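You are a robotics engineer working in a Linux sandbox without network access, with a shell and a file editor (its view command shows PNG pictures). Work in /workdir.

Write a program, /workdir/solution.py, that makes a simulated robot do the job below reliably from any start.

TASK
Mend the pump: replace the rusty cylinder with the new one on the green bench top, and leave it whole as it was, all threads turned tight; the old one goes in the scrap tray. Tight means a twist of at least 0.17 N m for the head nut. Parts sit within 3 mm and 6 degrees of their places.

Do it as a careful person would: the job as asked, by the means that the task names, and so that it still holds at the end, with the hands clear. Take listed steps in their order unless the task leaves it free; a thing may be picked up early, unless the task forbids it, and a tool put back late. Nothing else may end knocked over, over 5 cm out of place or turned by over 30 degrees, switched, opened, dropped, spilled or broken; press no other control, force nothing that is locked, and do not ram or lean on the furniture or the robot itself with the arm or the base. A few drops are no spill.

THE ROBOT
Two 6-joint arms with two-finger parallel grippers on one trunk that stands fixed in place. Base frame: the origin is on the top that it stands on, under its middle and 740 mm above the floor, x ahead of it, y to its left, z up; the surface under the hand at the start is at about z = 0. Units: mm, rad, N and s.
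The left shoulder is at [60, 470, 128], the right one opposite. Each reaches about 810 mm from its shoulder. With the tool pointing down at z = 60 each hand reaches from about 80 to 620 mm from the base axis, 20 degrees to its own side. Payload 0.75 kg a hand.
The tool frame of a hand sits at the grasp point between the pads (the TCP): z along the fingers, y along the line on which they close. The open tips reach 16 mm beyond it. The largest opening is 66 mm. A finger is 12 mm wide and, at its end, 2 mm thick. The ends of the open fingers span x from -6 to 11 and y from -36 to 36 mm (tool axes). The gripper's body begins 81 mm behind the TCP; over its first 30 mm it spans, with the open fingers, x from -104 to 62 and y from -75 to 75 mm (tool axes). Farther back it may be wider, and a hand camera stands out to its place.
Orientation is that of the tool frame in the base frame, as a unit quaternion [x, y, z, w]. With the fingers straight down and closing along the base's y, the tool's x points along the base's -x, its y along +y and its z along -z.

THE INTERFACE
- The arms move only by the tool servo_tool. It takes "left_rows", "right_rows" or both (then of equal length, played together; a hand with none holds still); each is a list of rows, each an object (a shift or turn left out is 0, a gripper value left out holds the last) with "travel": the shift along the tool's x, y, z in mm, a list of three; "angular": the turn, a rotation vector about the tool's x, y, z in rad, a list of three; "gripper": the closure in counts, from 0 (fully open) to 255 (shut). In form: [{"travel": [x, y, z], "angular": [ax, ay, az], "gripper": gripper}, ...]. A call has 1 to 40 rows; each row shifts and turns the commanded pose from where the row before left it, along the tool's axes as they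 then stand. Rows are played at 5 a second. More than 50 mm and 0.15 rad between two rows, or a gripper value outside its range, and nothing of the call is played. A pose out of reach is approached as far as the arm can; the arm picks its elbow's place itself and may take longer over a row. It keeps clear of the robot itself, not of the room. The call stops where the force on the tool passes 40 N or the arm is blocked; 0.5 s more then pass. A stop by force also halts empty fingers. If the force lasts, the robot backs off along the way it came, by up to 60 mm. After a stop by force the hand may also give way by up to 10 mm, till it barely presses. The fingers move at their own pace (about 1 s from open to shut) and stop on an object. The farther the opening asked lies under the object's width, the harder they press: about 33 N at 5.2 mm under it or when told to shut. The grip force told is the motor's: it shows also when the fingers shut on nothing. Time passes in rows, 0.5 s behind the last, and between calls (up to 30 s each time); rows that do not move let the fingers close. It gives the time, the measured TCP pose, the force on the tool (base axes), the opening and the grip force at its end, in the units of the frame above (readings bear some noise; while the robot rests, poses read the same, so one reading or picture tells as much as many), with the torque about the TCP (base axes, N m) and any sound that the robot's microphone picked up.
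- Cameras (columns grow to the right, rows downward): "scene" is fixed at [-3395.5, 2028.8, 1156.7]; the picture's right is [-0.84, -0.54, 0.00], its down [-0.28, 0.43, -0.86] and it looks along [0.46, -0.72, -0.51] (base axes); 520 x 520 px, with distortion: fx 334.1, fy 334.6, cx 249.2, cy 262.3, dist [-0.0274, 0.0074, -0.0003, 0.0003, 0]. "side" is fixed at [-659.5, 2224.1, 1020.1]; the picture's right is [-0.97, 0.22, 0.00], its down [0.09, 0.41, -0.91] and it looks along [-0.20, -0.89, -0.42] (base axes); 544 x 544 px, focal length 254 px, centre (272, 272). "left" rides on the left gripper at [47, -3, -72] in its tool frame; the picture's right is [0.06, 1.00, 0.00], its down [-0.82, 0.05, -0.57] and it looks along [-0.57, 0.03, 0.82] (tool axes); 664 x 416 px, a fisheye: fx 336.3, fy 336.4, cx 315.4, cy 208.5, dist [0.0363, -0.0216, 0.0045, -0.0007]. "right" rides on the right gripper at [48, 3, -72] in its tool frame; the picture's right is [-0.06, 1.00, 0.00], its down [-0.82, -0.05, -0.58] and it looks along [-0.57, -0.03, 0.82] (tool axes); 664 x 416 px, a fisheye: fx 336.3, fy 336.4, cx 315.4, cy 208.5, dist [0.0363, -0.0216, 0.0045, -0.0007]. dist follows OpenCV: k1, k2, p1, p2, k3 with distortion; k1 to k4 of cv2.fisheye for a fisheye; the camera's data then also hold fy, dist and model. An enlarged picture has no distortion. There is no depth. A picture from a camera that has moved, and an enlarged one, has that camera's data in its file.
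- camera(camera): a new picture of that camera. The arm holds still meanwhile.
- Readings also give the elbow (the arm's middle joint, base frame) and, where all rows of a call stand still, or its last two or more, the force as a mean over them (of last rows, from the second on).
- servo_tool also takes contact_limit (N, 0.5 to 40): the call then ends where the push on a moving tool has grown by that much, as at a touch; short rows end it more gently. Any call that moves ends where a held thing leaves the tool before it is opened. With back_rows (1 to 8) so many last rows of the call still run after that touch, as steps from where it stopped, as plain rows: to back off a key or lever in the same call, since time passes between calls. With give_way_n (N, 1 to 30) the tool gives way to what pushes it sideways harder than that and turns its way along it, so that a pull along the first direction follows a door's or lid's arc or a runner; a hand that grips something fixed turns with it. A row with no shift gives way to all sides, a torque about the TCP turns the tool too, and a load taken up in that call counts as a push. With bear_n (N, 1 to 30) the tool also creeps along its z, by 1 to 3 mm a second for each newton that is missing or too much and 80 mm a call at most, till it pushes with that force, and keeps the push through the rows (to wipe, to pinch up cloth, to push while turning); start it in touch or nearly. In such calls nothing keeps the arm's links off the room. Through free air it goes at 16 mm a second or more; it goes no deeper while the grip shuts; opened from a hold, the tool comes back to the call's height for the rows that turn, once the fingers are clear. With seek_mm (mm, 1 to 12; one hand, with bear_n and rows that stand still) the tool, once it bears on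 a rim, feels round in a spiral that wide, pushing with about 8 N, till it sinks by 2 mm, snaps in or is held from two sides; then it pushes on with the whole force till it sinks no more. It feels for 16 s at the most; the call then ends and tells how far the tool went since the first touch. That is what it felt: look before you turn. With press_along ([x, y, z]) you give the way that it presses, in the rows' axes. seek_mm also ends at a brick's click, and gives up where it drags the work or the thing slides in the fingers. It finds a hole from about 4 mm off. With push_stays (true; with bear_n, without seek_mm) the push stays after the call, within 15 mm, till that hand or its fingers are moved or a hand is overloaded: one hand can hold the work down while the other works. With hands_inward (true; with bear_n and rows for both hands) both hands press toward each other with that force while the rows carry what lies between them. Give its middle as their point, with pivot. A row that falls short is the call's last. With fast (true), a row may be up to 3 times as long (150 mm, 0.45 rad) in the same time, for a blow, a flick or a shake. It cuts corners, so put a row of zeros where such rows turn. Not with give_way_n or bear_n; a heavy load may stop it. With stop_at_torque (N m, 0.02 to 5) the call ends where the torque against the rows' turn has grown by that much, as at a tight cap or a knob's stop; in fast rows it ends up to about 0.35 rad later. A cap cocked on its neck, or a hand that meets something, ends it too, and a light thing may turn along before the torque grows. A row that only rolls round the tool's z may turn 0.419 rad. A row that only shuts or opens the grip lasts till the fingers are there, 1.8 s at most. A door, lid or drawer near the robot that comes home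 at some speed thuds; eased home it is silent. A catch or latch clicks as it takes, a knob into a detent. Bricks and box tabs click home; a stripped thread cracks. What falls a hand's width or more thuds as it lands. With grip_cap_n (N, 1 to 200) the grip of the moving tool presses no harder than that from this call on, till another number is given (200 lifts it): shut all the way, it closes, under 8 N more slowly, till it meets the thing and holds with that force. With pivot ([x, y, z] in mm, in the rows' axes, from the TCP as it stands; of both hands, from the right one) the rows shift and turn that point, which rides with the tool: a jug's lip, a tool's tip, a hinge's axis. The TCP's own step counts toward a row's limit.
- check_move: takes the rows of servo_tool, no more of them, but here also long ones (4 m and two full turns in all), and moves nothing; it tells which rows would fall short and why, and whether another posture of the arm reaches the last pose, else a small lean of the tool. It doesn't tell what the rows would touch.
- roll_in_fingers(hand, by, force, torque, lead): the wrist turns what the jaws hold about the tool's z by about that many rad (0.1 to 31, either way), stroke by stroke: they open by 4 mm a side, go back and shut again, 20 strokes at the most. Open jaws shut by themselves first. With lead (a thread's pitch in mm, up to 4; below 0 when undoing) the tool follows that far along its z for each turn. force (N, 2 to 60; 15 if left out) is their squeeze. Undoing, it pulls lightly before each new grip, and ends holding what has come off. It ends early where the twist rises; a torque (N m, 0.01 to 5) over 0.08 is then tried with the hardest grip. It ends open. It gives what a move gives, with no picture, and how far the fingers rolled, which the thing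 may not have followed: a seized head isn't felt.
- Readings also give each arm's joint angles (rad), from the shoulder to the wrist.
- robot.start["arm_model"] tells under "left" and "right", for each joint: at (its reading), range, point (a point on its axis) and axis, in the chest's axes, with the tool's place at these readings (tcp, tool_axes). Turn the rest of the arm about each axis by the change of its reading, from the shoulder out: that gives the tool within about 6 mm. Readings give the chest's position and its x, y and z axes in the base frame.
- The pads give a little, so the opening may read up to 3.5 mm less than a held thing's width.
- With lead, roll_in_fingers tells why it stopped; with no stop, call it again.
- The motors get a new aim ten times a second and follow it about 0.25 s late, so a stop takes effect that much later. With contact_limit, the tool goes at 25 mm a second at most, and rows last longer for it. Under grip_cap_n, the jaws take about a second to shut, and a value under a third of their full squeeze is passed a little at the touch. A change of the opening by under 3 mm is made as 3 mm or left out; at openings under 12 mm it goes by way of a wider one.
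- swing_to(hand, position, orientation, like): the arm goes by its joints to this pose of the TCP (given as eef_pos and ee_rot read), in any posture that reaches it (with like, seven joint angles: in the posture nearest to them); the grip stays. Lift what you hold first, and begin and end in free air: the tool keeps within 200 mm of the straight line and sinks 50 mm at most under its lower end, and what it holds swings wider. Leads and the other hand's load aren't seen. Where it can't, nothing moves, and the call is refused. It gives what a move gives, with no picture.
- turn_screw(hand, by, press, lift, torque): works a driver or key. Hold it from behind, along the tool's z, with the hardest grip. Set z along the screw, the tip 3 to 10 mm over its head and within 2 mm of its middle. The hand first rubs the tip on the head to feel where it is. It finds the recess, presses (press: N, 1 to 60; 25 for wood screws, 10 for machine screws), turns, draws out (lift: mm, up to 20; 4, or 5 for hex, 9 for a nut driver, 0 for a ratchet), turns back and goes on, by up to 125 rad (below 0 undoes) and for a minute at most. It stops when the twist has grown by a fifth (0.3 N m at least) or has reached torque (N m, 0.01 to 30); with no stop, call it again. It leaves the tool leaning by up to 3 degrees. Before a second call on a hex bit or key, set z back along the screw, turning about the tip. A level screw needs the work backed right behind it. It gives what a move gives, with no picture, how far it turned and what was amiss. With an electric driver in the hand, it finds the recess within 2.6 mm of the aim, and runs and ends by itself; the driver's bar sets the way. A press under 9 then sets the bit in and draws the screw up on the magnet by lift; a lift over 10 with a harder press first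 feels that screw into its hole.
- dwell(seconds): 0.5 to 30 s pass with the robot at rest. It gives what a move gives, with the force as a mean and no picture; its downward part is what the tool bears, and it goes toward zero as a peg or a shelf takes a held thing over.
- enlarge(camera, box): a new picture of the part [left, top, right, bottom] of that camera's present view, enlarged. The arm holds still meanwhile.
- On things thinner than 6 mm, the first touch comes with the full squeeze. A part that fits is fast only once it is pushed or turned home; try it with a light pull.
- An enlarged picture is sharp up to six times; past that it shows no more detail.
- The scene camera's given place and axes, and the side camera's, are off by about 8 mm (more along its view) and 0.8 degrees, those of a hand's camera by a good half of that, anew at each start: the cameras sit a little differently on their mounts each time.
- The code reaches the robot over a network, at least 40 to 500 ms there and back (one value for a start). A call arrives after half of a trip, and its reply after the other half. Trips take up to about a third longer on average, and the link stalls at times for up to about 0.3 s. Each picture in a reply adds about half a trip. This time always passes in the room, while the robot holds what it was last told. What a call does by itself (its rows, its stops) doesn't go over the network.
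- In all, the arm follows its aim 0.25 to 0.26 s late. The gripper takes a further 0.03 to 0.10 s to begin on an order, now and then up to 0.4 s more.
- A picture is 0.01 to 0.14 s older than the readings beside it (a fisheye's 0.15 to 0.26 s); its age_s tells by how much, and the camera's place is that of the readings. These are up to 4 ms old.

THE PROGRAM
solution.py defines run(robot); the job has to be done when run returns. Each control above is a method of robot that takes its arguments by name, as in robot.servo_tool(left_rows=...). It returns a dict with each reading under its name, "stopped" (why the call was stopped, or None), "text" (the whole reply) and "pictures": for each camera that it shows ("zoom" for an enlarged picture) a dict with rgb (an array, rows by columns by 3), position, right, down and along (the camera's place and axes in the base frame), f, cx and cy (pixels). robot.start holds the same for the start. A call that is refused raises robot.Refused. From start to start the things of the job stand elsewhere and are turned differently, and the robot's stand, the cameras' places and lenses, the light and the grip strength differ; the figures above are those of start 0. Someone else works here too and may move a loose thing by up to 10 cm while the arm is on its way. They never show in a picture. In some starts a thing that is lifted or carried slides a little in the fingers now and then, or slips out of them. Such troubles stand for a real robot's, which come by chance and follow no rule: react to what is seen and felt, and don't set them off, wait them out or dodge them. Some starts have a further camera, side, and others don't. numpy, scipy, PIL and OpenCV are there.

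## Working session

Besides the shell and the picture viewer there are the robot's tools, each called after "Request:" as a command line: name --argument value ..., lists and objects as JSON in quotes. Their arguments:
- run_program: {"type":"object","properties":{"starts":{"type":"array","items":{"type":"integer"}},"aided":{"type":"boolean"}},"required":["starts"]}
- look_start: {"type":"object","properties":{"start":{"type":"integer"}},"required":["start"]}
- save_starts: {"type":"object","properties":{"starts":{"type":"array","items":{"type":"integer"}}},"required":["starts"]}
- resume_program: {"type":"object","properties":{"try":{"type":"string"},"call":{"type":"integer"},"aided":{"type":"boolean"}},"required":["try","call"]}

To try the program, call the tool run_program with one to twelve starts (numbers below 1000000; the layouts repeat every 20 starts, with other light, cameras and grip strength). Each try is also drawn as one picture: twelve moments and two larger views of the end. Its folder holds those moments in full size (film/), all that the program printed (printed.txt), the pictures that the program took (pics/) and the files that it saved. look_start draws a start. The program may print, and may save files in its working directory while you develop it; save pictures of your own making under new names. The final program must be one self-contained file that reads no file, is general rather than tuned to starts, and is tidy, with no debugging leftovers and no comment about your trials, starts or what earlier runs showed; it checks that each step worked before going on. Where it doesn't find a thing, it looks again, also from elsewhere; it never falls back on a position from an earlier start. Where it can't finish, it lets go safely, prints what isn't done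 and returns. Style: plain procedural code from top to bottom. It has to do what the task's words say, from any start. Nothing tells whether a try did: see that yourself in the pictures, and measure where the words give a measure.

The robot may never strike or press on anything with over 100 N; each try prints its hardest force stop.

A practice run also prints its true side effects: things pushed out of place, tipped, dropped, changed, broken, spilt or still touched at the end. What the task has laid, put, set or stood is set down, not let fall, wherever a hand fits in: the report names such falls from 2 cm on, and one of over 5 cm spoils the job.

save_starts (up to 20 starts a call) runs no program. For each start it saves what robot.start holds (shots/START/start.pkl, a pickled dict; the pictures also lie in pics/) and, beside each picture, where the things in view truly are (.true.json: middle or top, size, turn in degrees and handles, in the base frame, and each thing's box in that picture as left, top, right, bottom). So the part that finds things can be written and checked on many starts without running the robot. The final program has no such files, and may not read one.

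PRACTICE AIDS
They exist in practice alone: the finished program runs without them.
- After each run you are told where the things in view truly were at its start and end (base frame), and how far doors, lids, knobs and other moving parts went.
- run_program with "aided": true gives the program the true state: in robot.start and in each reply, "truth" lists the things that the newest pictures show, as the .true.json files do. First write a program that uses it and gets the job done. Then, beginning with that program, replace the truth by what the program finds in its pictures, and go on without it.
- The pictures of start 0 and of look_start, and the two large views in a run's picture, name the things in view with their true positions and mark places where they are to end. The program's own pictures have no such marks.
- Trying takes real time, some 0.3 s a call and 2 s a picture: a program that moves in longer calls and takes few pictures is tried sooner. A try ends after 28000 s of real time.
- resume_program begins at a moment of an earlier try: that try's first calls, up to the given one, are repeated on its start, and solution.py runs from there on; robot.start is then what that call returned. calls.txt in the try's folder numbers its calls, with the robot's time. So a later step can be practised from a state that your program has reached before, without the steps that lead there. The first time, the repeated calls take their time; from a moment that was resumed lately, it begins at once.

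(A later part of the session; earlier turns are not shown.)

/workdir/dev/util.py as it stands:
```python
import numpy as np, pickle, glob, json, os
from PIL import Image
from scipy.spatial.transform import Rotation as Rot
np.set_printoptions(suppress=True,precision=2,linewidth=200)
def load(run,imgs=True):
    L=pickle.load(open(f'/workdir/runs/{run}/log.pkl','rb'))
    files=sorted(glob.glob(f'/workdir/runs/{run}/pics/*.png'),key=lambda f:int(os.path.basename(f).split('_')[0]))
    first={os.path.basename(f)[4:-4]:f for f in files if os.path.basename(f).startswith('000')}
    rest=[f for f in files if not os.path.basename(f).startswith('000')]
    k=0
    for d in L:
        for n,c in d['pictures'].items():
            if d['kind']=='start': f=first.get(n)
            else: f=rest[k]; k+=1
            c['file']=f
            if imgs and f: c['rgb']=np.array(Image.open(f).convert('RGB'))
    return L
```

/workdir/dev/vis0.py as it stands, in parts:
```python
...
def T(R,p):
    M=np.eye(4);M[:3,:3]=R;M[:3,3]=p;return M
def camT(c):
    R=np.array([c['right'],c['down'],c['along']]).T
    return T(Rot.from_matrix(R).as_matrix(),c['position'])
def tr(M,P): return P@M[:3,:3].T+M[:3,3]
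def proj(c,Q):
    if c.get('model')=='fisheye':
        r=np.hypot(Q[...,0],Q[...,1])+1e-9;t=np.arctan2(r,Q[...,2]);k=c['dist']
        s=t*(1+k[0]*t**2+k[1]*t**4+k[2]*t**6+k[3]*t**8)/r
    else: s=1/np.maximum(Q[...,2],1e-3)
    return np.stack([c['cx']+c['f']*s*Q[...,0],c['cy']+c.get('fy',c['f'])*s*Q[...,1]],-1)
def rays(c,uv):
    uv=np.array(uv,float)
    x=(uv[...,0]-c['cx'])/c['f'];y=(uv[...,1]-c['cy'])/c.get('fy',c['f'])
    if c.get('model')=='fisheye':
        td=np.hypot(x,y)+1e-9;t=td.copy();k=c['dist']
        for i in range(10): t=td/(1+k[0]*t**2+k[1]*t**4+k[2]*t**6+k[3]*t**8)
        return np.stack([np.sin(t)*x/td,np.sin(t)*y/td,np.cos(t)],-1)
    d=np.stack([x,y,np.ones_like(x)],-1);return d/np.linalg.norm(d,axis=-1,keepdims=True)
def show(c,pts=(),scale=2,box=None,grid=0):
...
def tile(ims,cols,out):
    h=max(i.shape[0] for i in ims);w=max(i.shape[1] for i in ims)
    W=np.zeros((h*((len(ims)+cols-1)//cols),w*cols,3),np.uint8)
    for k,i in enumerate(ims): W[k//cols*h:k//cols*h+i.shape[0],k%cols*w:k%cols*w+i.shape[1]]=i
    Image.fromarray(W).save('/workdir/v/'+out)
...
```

```bash
cd /workdir/dev; cat > edge0.py <<'E'
from vis0 import *
def box(x0,x1,y0,y1,z0,z1):
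    return np.array([[-1,0,0,-x0],[1,0,0,x1],[0,-1,0,-y0],[0,1,0,y1],[0,0,-1,-z0],[0,0,1,z1]],float)
def prism(a,b,r,n=12):
    a=np.array(a,float);b=np.array(b,float);d=(b-a)/np.linalg.norm(b-a)
    u=np.cross(d,[1,0,0] if abs(d[0])<.9 else [0,1,0]);u/=np.linalg.norm(u);v=np.cross(d,u)
    an=np.arange(n)*2*np.pi/n;N=np.outer(np.cos(an),u)+np.outer(np.sin(an),v)
    return np.vstack([np.c_[N,N@a+r*np.cos(np.pi/n)],np.r_[-d,-d@a],np.r_[d,d@b]])
def hidden(P,eye,solids,shrink=.3):
    out=np.zeros(len(P),bool);D=eye-P
    for S in solids:
        gap=S[:,3]-shrink-P@S[:,:3].T; rate=D@S[:,:3].T
        t=gap/np.where(np.abs(rate)<1e-9,1e-9,rate)
        out|=np.maximum(np.where(rate<=-1e-9,t,0).max(1),0)<np.minimum(np.where(rate>-1e-9,t,1).min(1),1)
    return out
def seg(a,b,n):
    a=np.array(a,float);b=np.array(b,float)
    return np.c_[a+(b-a)*((np.arange(n)+1)/(n+1))[:,None],np.tile((b-a)/np.linalg.norm(b-a),(n,1))]
def ring(x,y,z,r,n=20):
    a=np.arange(n)*2*np.pi/n;return np.c_[x+r*np.cos(a),y+r*np.sin(a),np.full(n,z),-np.sin(a),np.cos(a),np.zeros(n)]
def rod(a,b,r,eye,n):
    S=seg(a,b,n);d=S[0,3:];w=eye-S[0,:3];w=w-d*(w@d);L=np.linalg.norm(w);w/=L;s=np.cross(d,w)
    c=min(r/L,1);return np.vstack([S+np.r_[r*(c*w+k*np.sqrt(1-c*c)*s),0,0,0] for k in(1,-1)])
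def prep(c):
    if 'img' not in c: c['img']=cv2.GaussianBlur(c['rgb'].astype(np.float32),(0,0),.6)
    return c['img']
def normals(c,Q,Tn):
    uv=proj(c,Q);t=proj(c,Q+.1*Tn)-uv;l=np.linalg.norm(t,axis=1)+1e-9;t/=l[:,None]
    return uv,t,np.c_[-t[:,1],t[:,0]]
def measure(c,uv,t,n,R,thr=4):
    s=np.arange(-R-1.5,R+1.51,.5)
    pr=0
    for k in(-1.5,0,1.5):
        g=(uv[:,None]+s[None,:,None]*n[:,None]+k*t[:,None]).astype(np.float32)
        pr=pr+cv2.remap(prep(c),g[...,0],g[...,1],cv2.INTER_CUBIC,borderMode=cv2.BORDER_REPLICATE)/3
    d=np.linalg.norm(pr[:,2:]-pr[:,:-2],axis=2)/np.sqrt(3);s=s[2:-2]
    a,m,b=d[:,:-2],d[:,1:-1],d[:,2:]
    sc=np.where((m>=a)&(m>b)&(m>thr),np.sqrt(m)*np.exp(-.5*(s/(.6*R))**2),0)
    i=sc.argmax(1);k=np.arange(len(uv))
    off=s[i]+.25*(a[k,i]-b[k,i])/np.minimum(a[k,i]-2*m[k,i]+b[k,i],-1e-6)
    return off,sc[k,i]>0,m[k,i]
def inside(c,uv,m=3):
    h,w=c['rgb'].shape[:2];return (uv[:,0]>m)&(uv[:,0]<w-1-m)&(uv[:,1]>m)&(uv[:,1]<h-1-m)
def orient_maps(c,blur):
    im=cv2.GaussianBlur(c['rgb'].astype(np.float32),(0,0),.9)
    gx=cv2.Sobel(im,cv2.CV_32F,1,0)/8;gy=cv2.Sobel(im,cv2.CV_32F,0,1)/8
    a=(gx*gx-gy*gy).mean(2);b=(2*gx*gy).mean(2);m=np.hypot(a,b)+36
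    return cv2.GaussianBlur(np.dstack([a/m,b/m]),(0,0),blur)
def best_shift(c,uv,n,R,blur=1.5):
    O=np.pad(orient_maps(c,blur),((R,R),(R,R),(0,0)));sc=np.zeros((2*R+1,2*R+1),np.float32)
    for (u,v),(x,y) in zip(np.round(uv).astype(int),n):
        sc+=O[v:v+2*R+1,u:u+2*R+1]@np.array([x*x-y*y,2*x*y],np.float32)
    j,i=np.unravel_index(sc.argmax(),sc.shape);return np.array([i-R,j-R]),sc.max()/len(uv)
def dT(d): return T(Rot.from_rotvec(d[:3]).as_matrix(),d[3:])
G0=dict(bx=65,by=75,bz=8,cx=50,cy=28,cz=184,g1=13.5,g2=17,g3=21,g4=24.5,nr=11.8,nh=3,nz=204,ro=10,rz=189,pr=5,pz=226,kx=48,ky=34,gx=51,gy=29.3,sx=55,sy=65,sr=4.5,cr=27.2,px=50,py=28,st=3,u0=0,v0=0,u1=0,v1=0,w0=0,w1=0,mr=42,mz=52)
def pump(G,eye):
    g=type('o',(),G);E={}
    def add(n,e):E.setdefault(n,[]).append(e)
    y0=-190-g.by
    for s in(1,-1): add('base',seg((s*g.bx,y0,g.bz),(s*g.bx,g.by,g.bz),50))
    for y in(y0,g.by): add('base',seg((-g.bx,y,g.bz),(g.bx,y,g.bz),25))
    for s in(1,-1):
        for y in(g.sy,-190-g.sy): add('screw',ring(s*g.sx,y,g.bz+.5,g.sr,10))
    So=[box(-g.bx,g.bx,y0,g.by,0,g.bz),prism((0,-250,g.mz),(0,60,g.mz),g.mr+3,16),prism((0,-185,g.pz),(0,-5,g.pz),6),box(-50,-40,-135,-55,30,72)]
    add('pipe',rod((0,-170,g.pz),(0,-20,g.pz),g.pr,eye,30))
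    for y,u,v,w in((0,g.u0,g.v0,g.w0),(-190,g.u1,g.v1,g.w1)):
        M=T(Rot.from_rotvec([0,0,w/50]).as_matrix(),[u,y+v,0])
        def mv(e): return np.c_[tr(M,e[:,:3]),e[:,3:]@M[:3,:3].T]
        for s in(1,-1):
            add('coverx',mv(seg((s*g.cx,-g.cy,g.cz),(s*g.cx,g.cy,g.cz),14)))
            for a,b,n in((-g.cx,-g.g4,7),(-g.g1,g.g1,7),(g.g4,g.cx,7)): add('covery',mv(seg((a,s*g.cy,g.cz),(b,s*g.cy,g.cz),n)))
            for k in('g1','g2','g3','g4'): add(k,mv(seg((s*G[k],-g.cy,g.cz),(s*G[k],g.cy,g.cz),10)))
            add('nut',ring(s*39,y,g.nz,g.nr,30));add('hole',ring(s*39,y,g.nz,g.nh,10))
            So+=[prism((s*39,y,194),(s*39,y,204),12.3,16),prism((s*39,y,184),(s*39,y,194),7.5)]
            add('gask',seg((s*g.gx,y-g.gy,158),(s*g.gx,y+g.gy,158),10));add('gask',seg((-g.gx,y+s*g.gy,158),(g.gx,y+s*g.gy,158),16))
            add('block',seg((s*g.kx,y-g.ky+5,100),(s*g.kx,y+g.ky-5,100),10));add('block',seg((-g.kx+5,y+s*g.ky,100),(g.kx-5,y+s*g.ky,100),16))
            add('stud',rod((s*39,y,102),(s*39,y,148),g.st,eye,8))
        add('ring',mv(ring(0,0,g.rz,g.ro,24)));add('cyl',rod((0,y,102),(0,y,148),g.cr,eye,8))
        So+=[box(-50,50,y-28,y+28,150,184),box(-g.gx,g.gx,y-g.gy,y+g.gy,158,162),box(-g.kx,g.kx,y-g.ky,y+g.ky,8,100),prism((0,y,100),(0,y,150),27,16),prism((0,y,184),(0,y,g.pz),6)]
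    names=np.concatenate([[n]*len(e) for n in E for e in E[n]])
    return np.vstack([e for n in E for e in E[n]]),names,So
def fingmask(c):
    m=np.zeros((416,664),np.uint8)
    return m
def fit(c,M,G,Rs=(6,4,3,2,2),use=None):
    for R in Rs:
        E,names,So=pump(G,M[:3,3]); Mi=np.linalg.inv(M)
        Q=tr(Mi,E[:,:3]);uv,t,n=normals(c,Q,E[:,3:]@Mi[:3,:3].T)
        ok=inside(c,uv)&~hidden(E[:,:3],M[:3,3],So)
        ok&=~((uv[:,1]>120+np.maximum(215-uv[:,0],uv[:,0]-440)*.3)&((uv[:,0]<235-(uv[:,1]-130)*.2)|(uv[:,0]>420+(uv[:,1]-130)*.2)))
        if R is None: return uv[ok],n[ok]
        off,f,st=measure(c,uv,t,n,R);ok&=f
        tg=(uv*n).sum(1)+off
        k=ok&np.isin(names,use) if use else ok
        s=least_squares(lambda d:(proj(c,tr(np.linalg.inv(dT(d)),Q[k]))*n[k]).sum(1)-tg[k],np.zeros(6),loss='cauchy',f_scale=R/4,x_scale=[.005]*3+[1]*3)
        M=M@dT(s.x)
    return M,ok,n,tg,s.fun,uv+n*off[:,None]
def acquire(c,M,G,use=None):
    best=None
    for rz in(-.05,0,.05):
        M1=M@dT(np.array([0,0,rz,0,0,0]))
        uv,n=fit(c,M1,G,[None]);sh,sc=best_shift(c,uv,n,45,2)
        m=uv.mean(0);a,b=rays(c,[m,m+sh])
        M1=M1@dT(np.r_[np.cross(b,a),0,0,0])
        r=fit(c,M1,G,(8,8,6,4,3,2),use);q=(np.abs(r[4])<.7).sum()
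        if best is None or q>best[0]:best=(q,r)
    return best[1]
E
cat > g3.py <<'E'
from edge0 import *
use=['base','screw','coverx','covery','nut','hole','ring','pipe']
out=[];ims=[]
for run in('004_start20','004_start0'):
    L=load(run)
    for d in L:
        if d['kind']!='cam':continue
        c=d['pictures'][d['hand']];M0=T(np.eye(3),[-175,-75,0])@camT(c)
        r=acquire(c,M0,G0,use);M=r[0]
        print(run,(M[:3,3]-M0[:3,3]),np.degrees(Rot.from_matrix(M[:3,:3]@M0[:3,:3].T).as_rotvec()),len(r[4]),(np.abs(r[4])<.7).mean().round(2))
        out.append((run,d,c,M,(np.abs(r[4])<.7).mean()))
pickle.dump(out,open('g3.pkl','wb'))
E
time python3 g3.py
```

```text
004_start20 [ 7.99 -0.16  1.13] [1.74 2.5  1.01] 335 0.84
004_start20 [ 8.88 -0.08  1.19] [1.85 2.46 0.97] 307 0.81
004_start20 [ 7.42 -0.39  1.04] [1.86 2.44 1.45] 197 0.84
004_start20 [ 8.33 -0.79  1.9 ] [1.41 2.87 1.44] 190 0.69
004_start20 [ 2.6  -2.05  2.06] [0.98 2.43 1.32] 200 0.9
004_start20 [-3.05 -0.36  0.69] [0.53 2.46 1.48] 368 0.81
004_start20 [-2.6   0.12  0.72] [0.67 2.38 1.54] 355 0.81
004_start20 [-4.03  5.24 -0.95] [0.11 2.72 1.33] 262 0.87
004_start20 [-1.16 10.25 -2.19] [-0.01  3.1   1.17] 307 0.83
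004_start20 [-2.94  0.21 -2.37] [0.76 2.32 1.9 ] 312 0.8
004_start20 [-1.04 -0.05  3.62] [0.51 2.37 1.  ] 338 0.85
004_start20 [-3.9  -0.58  1.96] [-0.1   3.14  1.76] 283 0.71
004_start20 [-2.01 -2.4   3.46] [-1.78  3.51  1.38] 283 0.63
004_start20 [ 28.28 -10.21   5.84] [-3.79  2.3  -4.49] 81 0.68
004_start20 [-4.5  -0.85  0.29] [0.29 2.41 1.46] 364 0.77
004_start20 [8.56 0.82 1.7 ] [1.71 2.64 0.72] 333 0.82
004_start20 [ 8.09 -0.22  1.28] [1.77 2.52 1.02] 336 0.81
004_start20 [ 8.02 -0.35  1.24] [1.81 2.52 1.03] 320 0.8
004_start20 [ 8.01 -0.27  1.34] [1.79 2.5  1.02] 306 0.81
004_start20 [ 8.02 -0.2   1.03] [1.81 2.49 1.03] 258 0.85
004_start20 [ 8.17 -0.22  1.4 ] [1.8  2.52 1.01] 325 0.82
004_start20 [ 8.43 -0.74  1.87] [1.51 2.79 1.47] 231 0.74
004_start20 [ 7.78 -0.68  1.82] [1.47 2.77 1.52] 225 0.69
004_start20 [ 8.11 -0.86  2.04] [1.39 2.85 1.49] 191 0.74
004_start20 [ 7.96 -0.54  1.62] [1.52 2.8  1.35] 264 0.73
004_start20 [ 7.79 -0.74  1.81] [1.5  2.66 1.45] 248 0.79
004_start20 [ 8.13 -1.03  1.84] [1.49 2.89 1.62] 239 0.75
004_start20 [ 7.72 -0.62  1.83] [1.48 2.75 1.52] 221 0.72
004_start20 [ 8.26 -0.49  1.87] [1.45 2.84 1.42] 251 0.74
004_start20 [ 8.29 -0.75  1.86] [1.51 2.78 1.5 ] 226 0.69
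004_start20 [ 8.19 -0.51  1.84] [1.47 2.83 1.49] 232 0.73
004_start20 [ 8.37 -0.61  2.15] [1.46 2.85 1.41] 272 0.8
004_start20 [ 7.82 -0.81  1.75] [1.54 2.77 1.54] 231 0.76
004_start20 [ 7.68 -0.61  1.86] [1.54 2.72 1.45] 258 0.78
004_start20 [ 0.7  -5.93  4.71] [-0.69  2.49  0.05] 333 0.81
004_start20 [ 1.11 -8.38  5.09] [-0.34  2.77  0.06] 190 0.81
004_start20 [ 4.12 -8.36  3.55] [-0.59  2.76 -0.35] 387 0.81
004_start20 [ 3.92 -8.97  2.69] [-0.82  2.69 -0.01] 246 0.79
004_start20 [ 4.48 -9.26  1.5 ] [-0.78  2.64 -0.02] 150 0.85
004_start0 [1.95 1.11 3.67] [1.6  2.68 1.37] 317 0.83
004_start0 [2.54 1.02 3.58] [1.69 2.61 1.35] 286 0.79
004_start0 [1.95 0.16 3.3 ] [1.71 2.72 1.82] 187 0.79
004_start0 [2.68 0.95 4.17] [1.23 3.05 1.7 ] 226 0.67
004_start0 [-1.04  3.76  4.35] [1.05 2.73 1.69] 213 0.86
004_start0 [-1.51  6.13  2.8 ] [0.93 2.62 1.73] 367 0.8
004_start0 [-1.    7.17  2.82] [1.11 2.6  1.83] 354 0.78
004_start0 [1.83 9.38 0.61] [0.59 2.58 1.6 ] 270 0.8
004_start0 [ 5.9   9.76 -1.04] [0.38 2.74 1.48] 311 0.84
004_start0 [-1.75  6.61 -0.11] [1.07 2.52 2.19] 311 0.78
004_start0 [0.64 6.81 4.95] [0.97 2.6  1.23] 337 0.84
004_start0 [-2.81  6.32  1.61] [0.57 3.56 1.86] 277 0.68
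004_start0 [-4.97  1.68 -0.66] [-1.5   3.84  2.54] 273 0.59
004_start0 [33.22  5.42  4.63] [-2.01  2.34 -5.22] 88 0.7
004_start0 [-1.98  6.45  1.47] [0.38 2.76 1.75] 349 0.77
004_start0 [1.69 1.3  3.69] [1.56 2.64 1.29] 325 0.83
004_start0 [1.73 1.07 3.69] [1.56 2.62 1.32] 321 0.82
004_start0 [1.89 0.91 3.72] [1.58 2.63 1.34] 316 0.81
004_start0 [1.72 0.83 3.83] [1.58 2.67 1.32] 300 0.8
004_start0 [2.13 0.79 3.68] [1.6  2.68 1.32] 262 0.83
004_start0 [2.01 0.88 3.72] [1.59 2.65 1.36] 319 0.82
004_start0 [2.53 0.77 4.12] [1.25 2.94 1.77] 247 0.78
004_start0 [2.09 0.84 3.98] [1.22 2.96 1.79] 258 0.77
004_start0 [2.43 0.42 4.35] [1.17 3.08 1.79] 246 0.76
004_start0 [2.41 0.54 4.01] [1.26 3.03 1.71] 277 0.76
004_start0 [1.93 0.9  4.21] [1.28 2.85 1.78] 250 0.76
004_start0 [2.03 0.67 4.51] [1.2  3.04 1.76] 259 0.76
004_start0 [1.94 0.83 3.87] [1.23 2.98 1.87] 247 0.77
004_start0 [2.49 0.66 4.13] [1.25 3.03 1.77] 259 0.71
004_start0 [2.16 0.83 3.88] [1.25 3.03 1.8 ] 259 0.78
004_start0 [2.22 0.93 4.2 ] [1.22 2.99 1.79] 254 0.75
004_start0 [1.83 0.86 4.28] [1.24 2.99 1.73] 270 0.75
004_start0 [2.   0.82 4.24] [1.24 2.98 1.82] 249 0.78
004_start0 [2.1  0.74 4.11] [1.23 2.92 1.8 ] 255 0.77
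004_start0 [ 4.73 -6.33 -2.1 ] [-1.23  1.72  0.75] 336 0.77
004_start0 [ 4.11 -5.02 -2.09] [-0.19  1.77  0.68] 192 0.83
004_start0 [ 3.52 -4.15 -3.46] [0.24 2.1  0.57] 381 0.81
004_start0 [ 4.06 -3.98 -3.27] [0.04 1.84 0.49] 239 0.84
004_start0 [ 4.26 -1.97 -1.84] [-0.38  1.71  0.45] 146 0.82
real	0m35.118s
user	0m33.355s
sys	0m1.722s
```

```bash
cd /workdir/dev; cat > g4.py <<'E'
from edge0 import *
out=pickle.load(open('g3.pkl','rb'))
idx=[i for i in range(len(out)) if (i%39<12 or i%39>=34 or i%39==14)]
V=[[out[i][2],out[i][3]] for i in idx]
G=dict(G0);free=[k for k in G if k not in('nz','mr','mz','cz','u1','v1','w1')]
use=['base','screw','coverx','covery','nut','hole','ring','pipe']
for it,R in enumerate((4,3,3,2,2,1.5,1.5)):
    H=np.eye(len(free))*.5;g=np.zeros(len(free));st={}
    for v in V:
        c,M=v;M,ok,n,tg,res,_=fit(c,M,G,(R,R),use if it<2 else None);v[1]=M
        def r(G,d): 
            E,names,_=pump(G,M[:3,3]);return (proj(c,tr(np.linalg.inv(M@dT(d)),E[ok,:3]))*n[ok]).sum(1)-tg[ok]
        r0=r(G,np.zeros(6));w=1/(1+(r0/(R/4))**2)
        names=pump(G,M[:3,3])[1][ok]
        for a,b in zip(names,r0): st.setdefault(a,[]).append(b)
        A=np.array([(r(G,np.eye(6)[k]*1e-4)-r0)/1e-4 for k in range(6)]).T
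        B=np.array([(r({**G,k:G[k]+.01},np.zeros(6))-r0)/.01 for k in free]).T
        K=np.linalg.inv(A.T*w@A);B2=B-A@K@(A.T*w@B);r2=r0-A@K@(A.T*w@r0)
        H+=B2.T*w@B2;g+=B2.T*w@r2
    for k,d in zip(free,-np.linalg.solve(H,g)):G[k]+=d
    print({k:round(float(G[k]),2) for k in free})
print({str(k):(len(v),float(np.median(np.abs(v)).round(2))) for k,v in st.items()})
pickle.dump(G,open('G.pkl','wb'))
ims=[]
for i in(1,6,11):
    c,M=V[i];E,nm,So=pump(G,M[:3,3]);ok=~hidden(E[:,:3],M[:3,3],So)
    ims.append(show(c,[(proj(c,tr(np.linalg.inv(M),E[ok,:3])),(0,255,255))],scale=3,box=(0,0,480,240) if i==1 else (120,0,600,240),grid=20))
tile(ims,1,'a.png')
E
time python3 g4.py
```

```text
{'bx': 65.08, 'by': 75.1, 'bz': 8.33, 'cx': 49.99, 'cy': 27.93, 'g1': 13.02, 'g2': 15.85, 'g3': 20.87, 'g4': 23.02, 'nr': 11.97, 'nh': 2.96, 'ro': 9.65, 'rz': 189.22, 'pr': 5.0, 'pz': 226.0, 'kx': 47.83, 'ky': 33.63, 'gx': 51.05, 'gy': 29.29, 'sx': 54.99, 'sy': 63.43, 'sr': 3.67, 'cr': 27.39, 'px': 50.0, 'py': 28.0, 'st': 2.8, 'u0': 0.02, 'v0': 0.04, 'w0': -0.01}
{'bx': 65.12, 'by': 75.12, 'bz': 8.24, 'cx': 49.98, 'cy': 27.91, 'g1': 12.66, 'g2': 15.72, 'g3': 20.73, 'g4': 22.77, 'nr': 12.01, 'nh': 2.95, 'ro': 9.62, 'rz': 189.26, 'pr': 5.0, 'pz': 226.0, 'kx': 47.76, 'ky': 33.47, 'gx': 51.08, 'gy': 29.28, 'sx': 54.99, 'sy': 63.08, 'sr': 3.57, 'cr': 27.43, 'px': 50.0, 'py': 28.0, 'st': 2.77, 'u0': 0.01, 'v0': 0.05, 'w0': -0.01}
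{'bx': 65.13, 'by': 75.13, 'bz': 8.2, 'cx': 49.99, 'cy': 27.91, 'g1': 12.56, 'g2': 15.69, 'g3': 20.55, 'g4': 22.72, 'nr': 12.04, 'nh': 2.95, 'ro': 9.62, 'rz': 189.27, 'pr': 5.0, 'pz': 226.0, 'kx': 47.72, 'ky': 33.33, 'gx': 51.09, 'gy': 29.27, 'sx': 54.99, 'sy': 63.01, 'sr': 3.55, 'cr': 27.45, 'px': 50.0, 'py': 28.0, 'st': 2.77, 'u0': 0.02, 'v0': 0.05, 'w0': -0.01}
{'bx': 65.14, 'by': 75.14, 'bz': 8.14, 'cx': 49.98, 'cy': 27.91, 'g1': 12.54, 'g2': 15.68, 'g3': 20.44, 'g4': 22.71, 'nr': 12.03, 'nh': 2.94, 'ro': 9.62, 'rz': 189.24, 'pr': 5.0, 'pz': 226.0, 'kx': 47.72, 'ky': 33.3, 'gx': 51.1, 'gy': 29.26, 'sx': 54.99, 'sy': 63.01, 'sr': 3.55, 'cr': 27.46, 'px': 50.0, 'py': 28.0, 'st': 2.79, 'u0': 0.02, 'v0': 0.04, 'w0': -0.01}
{'bx': 65.15, 'by': 75.15, 'bz': 8.1, 'cx': 49.97, 'cy': 27.91, 'g1': 12.52, 'g2': 15.68, 'g3': 20.29, 'g4': 22.71, 'nr': 12.02, 'nh': 2.94, 'ro': 9.62, 'rz': 189.23, 'pr': 5.0, 'pz': 226.0, 'kx': 47.71, 'ky': 33.26, 'gx': 51.11, 'gy': 29.25, 'sx': 55.0, 'sy': 63.01, 'sr': 3.55, 'cr': 27.46, 'px': 50.0, 'py': 28.0, 'st': 2.79, 'u0': 0.01, 'v0': 0.04, 'w0': -0.01}
{'bx': 65.14, 'by': 75.14, 'bz': 8.09, 'cx': 49.95, 'cy': 27.91, 'g1': 12.52, 'g2': 15.68, 'g3': 20.11, 'g4': 22.7, 'nr': 12.0, 'nh': 2.94, 'ro': 9.62, 'rz': 189.21, 'pr': 5.0, 'pz': 226.0, 'kx': 47.72, 'ky': 33.27, 'gx': 51.12, 'gy': 29.24, 'sx': 55.0, 'sy': 63.0, 'sr': 3.55, 'cr': 27.47, 'px': 50.0, 'py': 28.0, 'st': 2.8, 'u0': 0.0, 'v0': 0.03, 'w0': -0.01}
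{'bx': 65.14, 'by': 75.13, 'bz': 8.09, 'cx': 49.95, 'cy': 27.91, 'g1': 12.52, 'g2': 15.68, 'g3': 19.87, 'g4': 22.7, 'nr': 11.98, 'nh': 2.94, 'ro': 9.62, 'rz': 189.2, 'pr': 5.0, 'pz': 226.0, 'kx': 47.72, 'ky': 33.27, 'gx': 51.12, 'gy': 29.23, 'sx': 55.0, 'sy': 63.0, 'sr': 3.55, 'cr': 27.47, 'px': 50.0, 'py': 28.0, 'st': 2.81, 'u0': -0.0, 'v0': 0.03, 'w0': -0.0}
{'base': (2151, 0.13), 'screw': (556, 0.34), 'coverx': (852, 0.22), 'covery': (1636, 0.2), 'g1': (965, 0.25), 'g2': (997, 0.22), 'g3': (993, 0.84), 'g4': (968, 0.22), 'nut': (3163, 0.43), 'hole': (1075, 0.3), 'gask': (937, 0.3), 'block': (1445, 0.76), 'stud': (417, 0.24), 'ring': (865, 0.15), 'cyl': (258, 0.18)}
real	0m39.683s
user	0m39.356s
sys	0m0.512s
```

View /workdir/v/a.png

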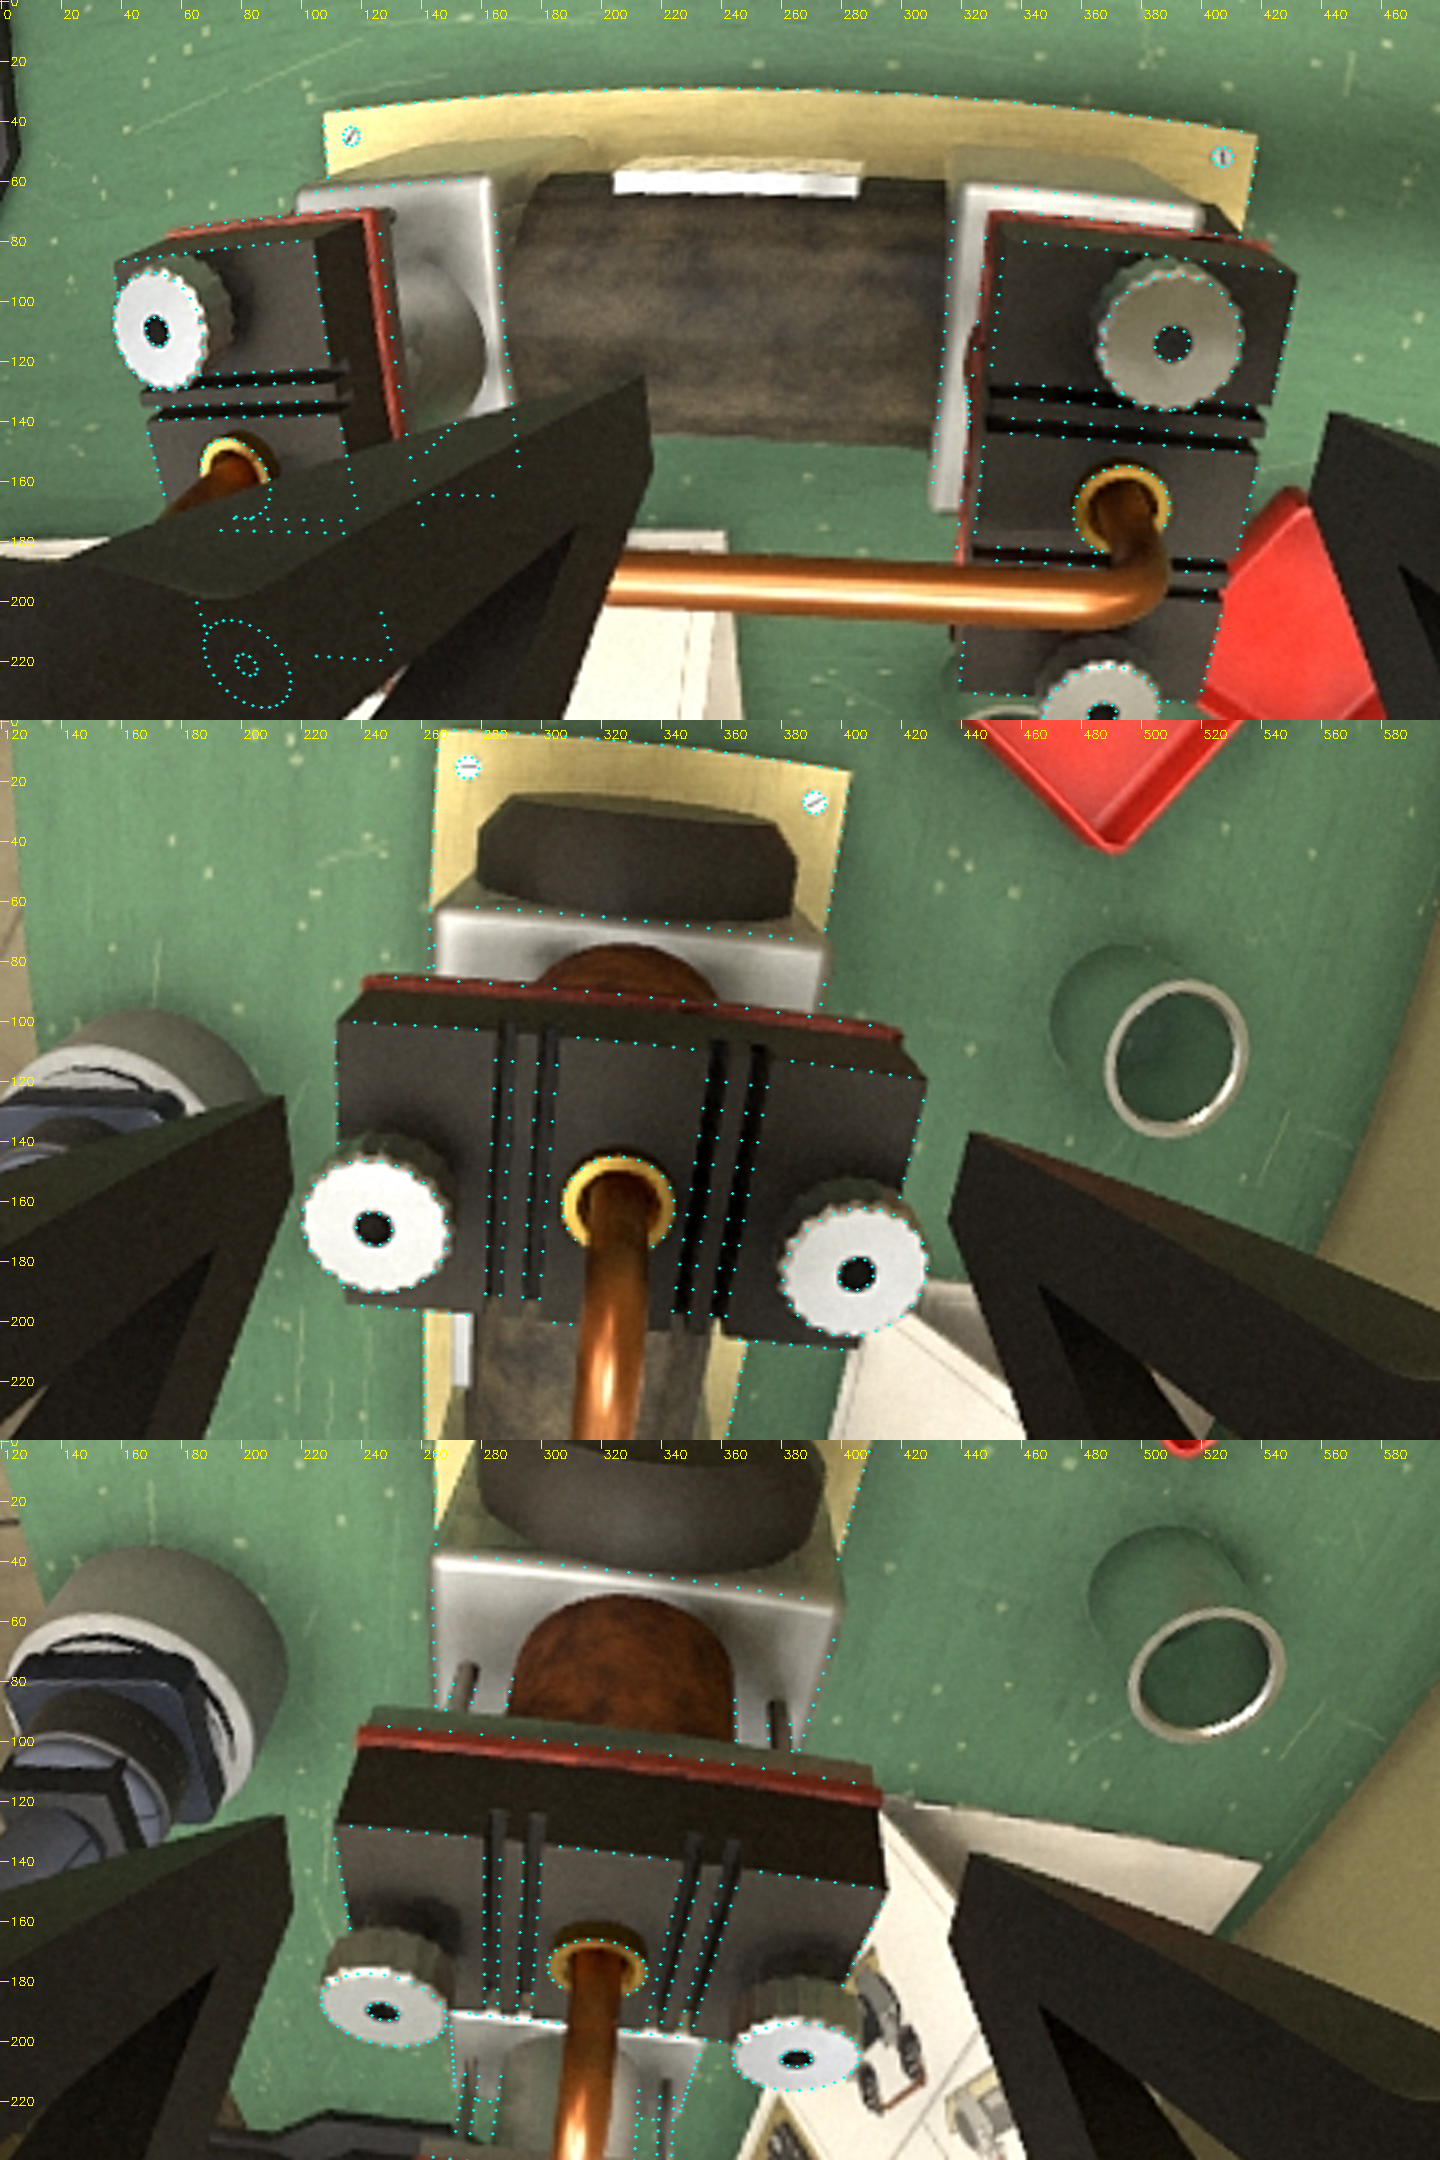

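```bash
cd /workdir/dev; cat > g5.py <<'E'
from edge0 import *
out=pickle.load(open('g3.pkl','rb'));G=pickle.load(open('G.pkl','rb'));G['g3']=19.6
use=['base','screw','coverx','covery','nut','hole','ring','g1','g2','g3','g4','gask','stud','cyl']
res=[]
for i,(run,d,c,M,q) in enumerate(out):
    if i%39==13: continue
    r=fit(c,M,G,(4,3,2,1.5,1.5),use);M=r[0]
    M0=T(np.eye(3),[-175,-75,0])@camT(c)
    res.append((run,d['hand'],np.array(d[d['hand']+'_joint angles']),T(np.eye(3),[175,75,0])@M,camT(c),T(Rot.from_quat(d[d['hand']+'_ee_rot']).as_matrix(),d[d['hand']+'_eef_pos'])))
pickle.dump(res,open('g5.pkl','wb'))
E
python3 g5.py; cat > g6.py <<'E'
from edge0 import *
res=pickle.load(open('g5.pkl','rb'))
J=[0,1,3,4,5,6]
def fk(m,q):
    R=np.eye(3);t=np.zeros(3);ax=[];pt=[]
    for j,a in zip(J,q):
        u=np.array(m['axis'][j])/np.linalg.norm(m['axis'][j]);pj=np.array(m['point'][j])
        ax.append(R@u);pt.append(R@pj+t+[0,0,128])
        Rj=Rot.from_rotvec(u*(a-m['at'][j])).as_matrix()
        t=t+R@(pj-Rj@pj); R=R@Rj
    return T(R@np.array(m['tool_axes']).T,R@m['tcp']+t+[0,0,128]),np.array(ax),np.array(pt)
for run in('004_start20','004_start0'):
    m=load(run,False)[0]['arm_model']['left']
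    D=[r for r in res if r[0]==run and r[1]=='left']
    X=np.linalg.inv(D[0][5])@D[0][4]
    def grav(q):
        F,ax,pt=fk(m,q)
        ms=[(.8,1,(pt[1]+pt[2])/2),(.35,2,(pt[2]+pt[3])/2),(.4,3,(pt[3]+pt[4])/2),(.12,4,pt[5]),(.7,5,F[:3,3]-F[:3,2]*95)]
        return np.array([sum(np.cross(p-pt[j],[0,0,-9.81*w/1000])@ax[j] for w,k,p in ms if k>=j) for j in range(6)])
    tq=[grav(d[2][J]) for d in D]
    def f(x,mode):
        r=[]
        for d,t in zip(D,tq):
            q=d[2][J];dq=x[:6]+(x[12:18]*t if mode else 0)
            F=d[5]@np.linalg.inv(fk(m,q)[0])@fk(m,q+dq)[0]@X@dT(x[6:12])
            r.append(np.r_[d[3][:3,3]-F[:3,3],np.degrees(Rot.from_matrix(d[3][:3,:3]@F[:3,:3].T).as_rotvec())*3])
        return np.r_[np.ravel(r),x[:6]*10,x[6:9]*50,x[9:12]*.1,x[12:]*10]
    for mode in(0,1):
        s=least_squares(f,np.zeros(18),args=(mode,));r=s.fun[:6*len(D)].reshape(-1,6)/[1,1,1,3,3,3]
        print(run,mode,(s.x[:6]*1000),np.degrees(s.x[6:9]),s.x[9:12],s.x[12:]*1000,'rms',r.std(0))
    if run=='004_start20':print(np.c_[r,tq])
E
python3 g6.py; cat > f1.py <<'E'
from vis0 import *
L=load('004_start20'); C=[d['pictures'][d['hand']] for d in L if d['kind']=='cam']
print([d['left_grip_width'] for d in L if d['kind']=='cam'])
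ims=[]
for i in(15,17,18,19):
    c=dict(C[i]);c['rgb']=(255*(c['rgb']/255.)**.5).astype(np.uint8);ims.append(show(c,scale=2,box=(100,90,560,416),grid=20))
tile(ims,2,'a.png')
E
python3 f1.py
```

```text
Traceback (most recent call last):
  File "/workdir/dev/g5.py", line 9, in <module>
    res.append((run,d['hand'],np.array(d[d['hand']+'_joint angles']),T(np.eye(3),[175,75,0])@M,camT(c),T(Rot.from_quat(d[d['hand']+'_ee_rot']).as_matrix(),d[d['hand']+'_eef_pos'])))
                                       ~^^^^^^^^^^^^^^^^^^^^^^^^^^^
KeyError: 'left_joint angles'
Traceback (most recent call last):
  File "/workdir/dev/g6.py", line 2, in <module>
    res=pickle.load(open('g5.pkl','rb'))
                    ~~~~^^^^^^^^^^^^^^^
FileNotFoundError: [Errno 2] No such file or directory: 'g5.pkl'
Traceback (most recent call last):
  File "/workdir/dev/f1.py", line 3, in <module>
    print([d['left_grip_width'] for d in L if d['kind']=='cam'])
           ~^^^^^^^^^^^^^^^^^^^
KeyError: 'left_grip_width'
```

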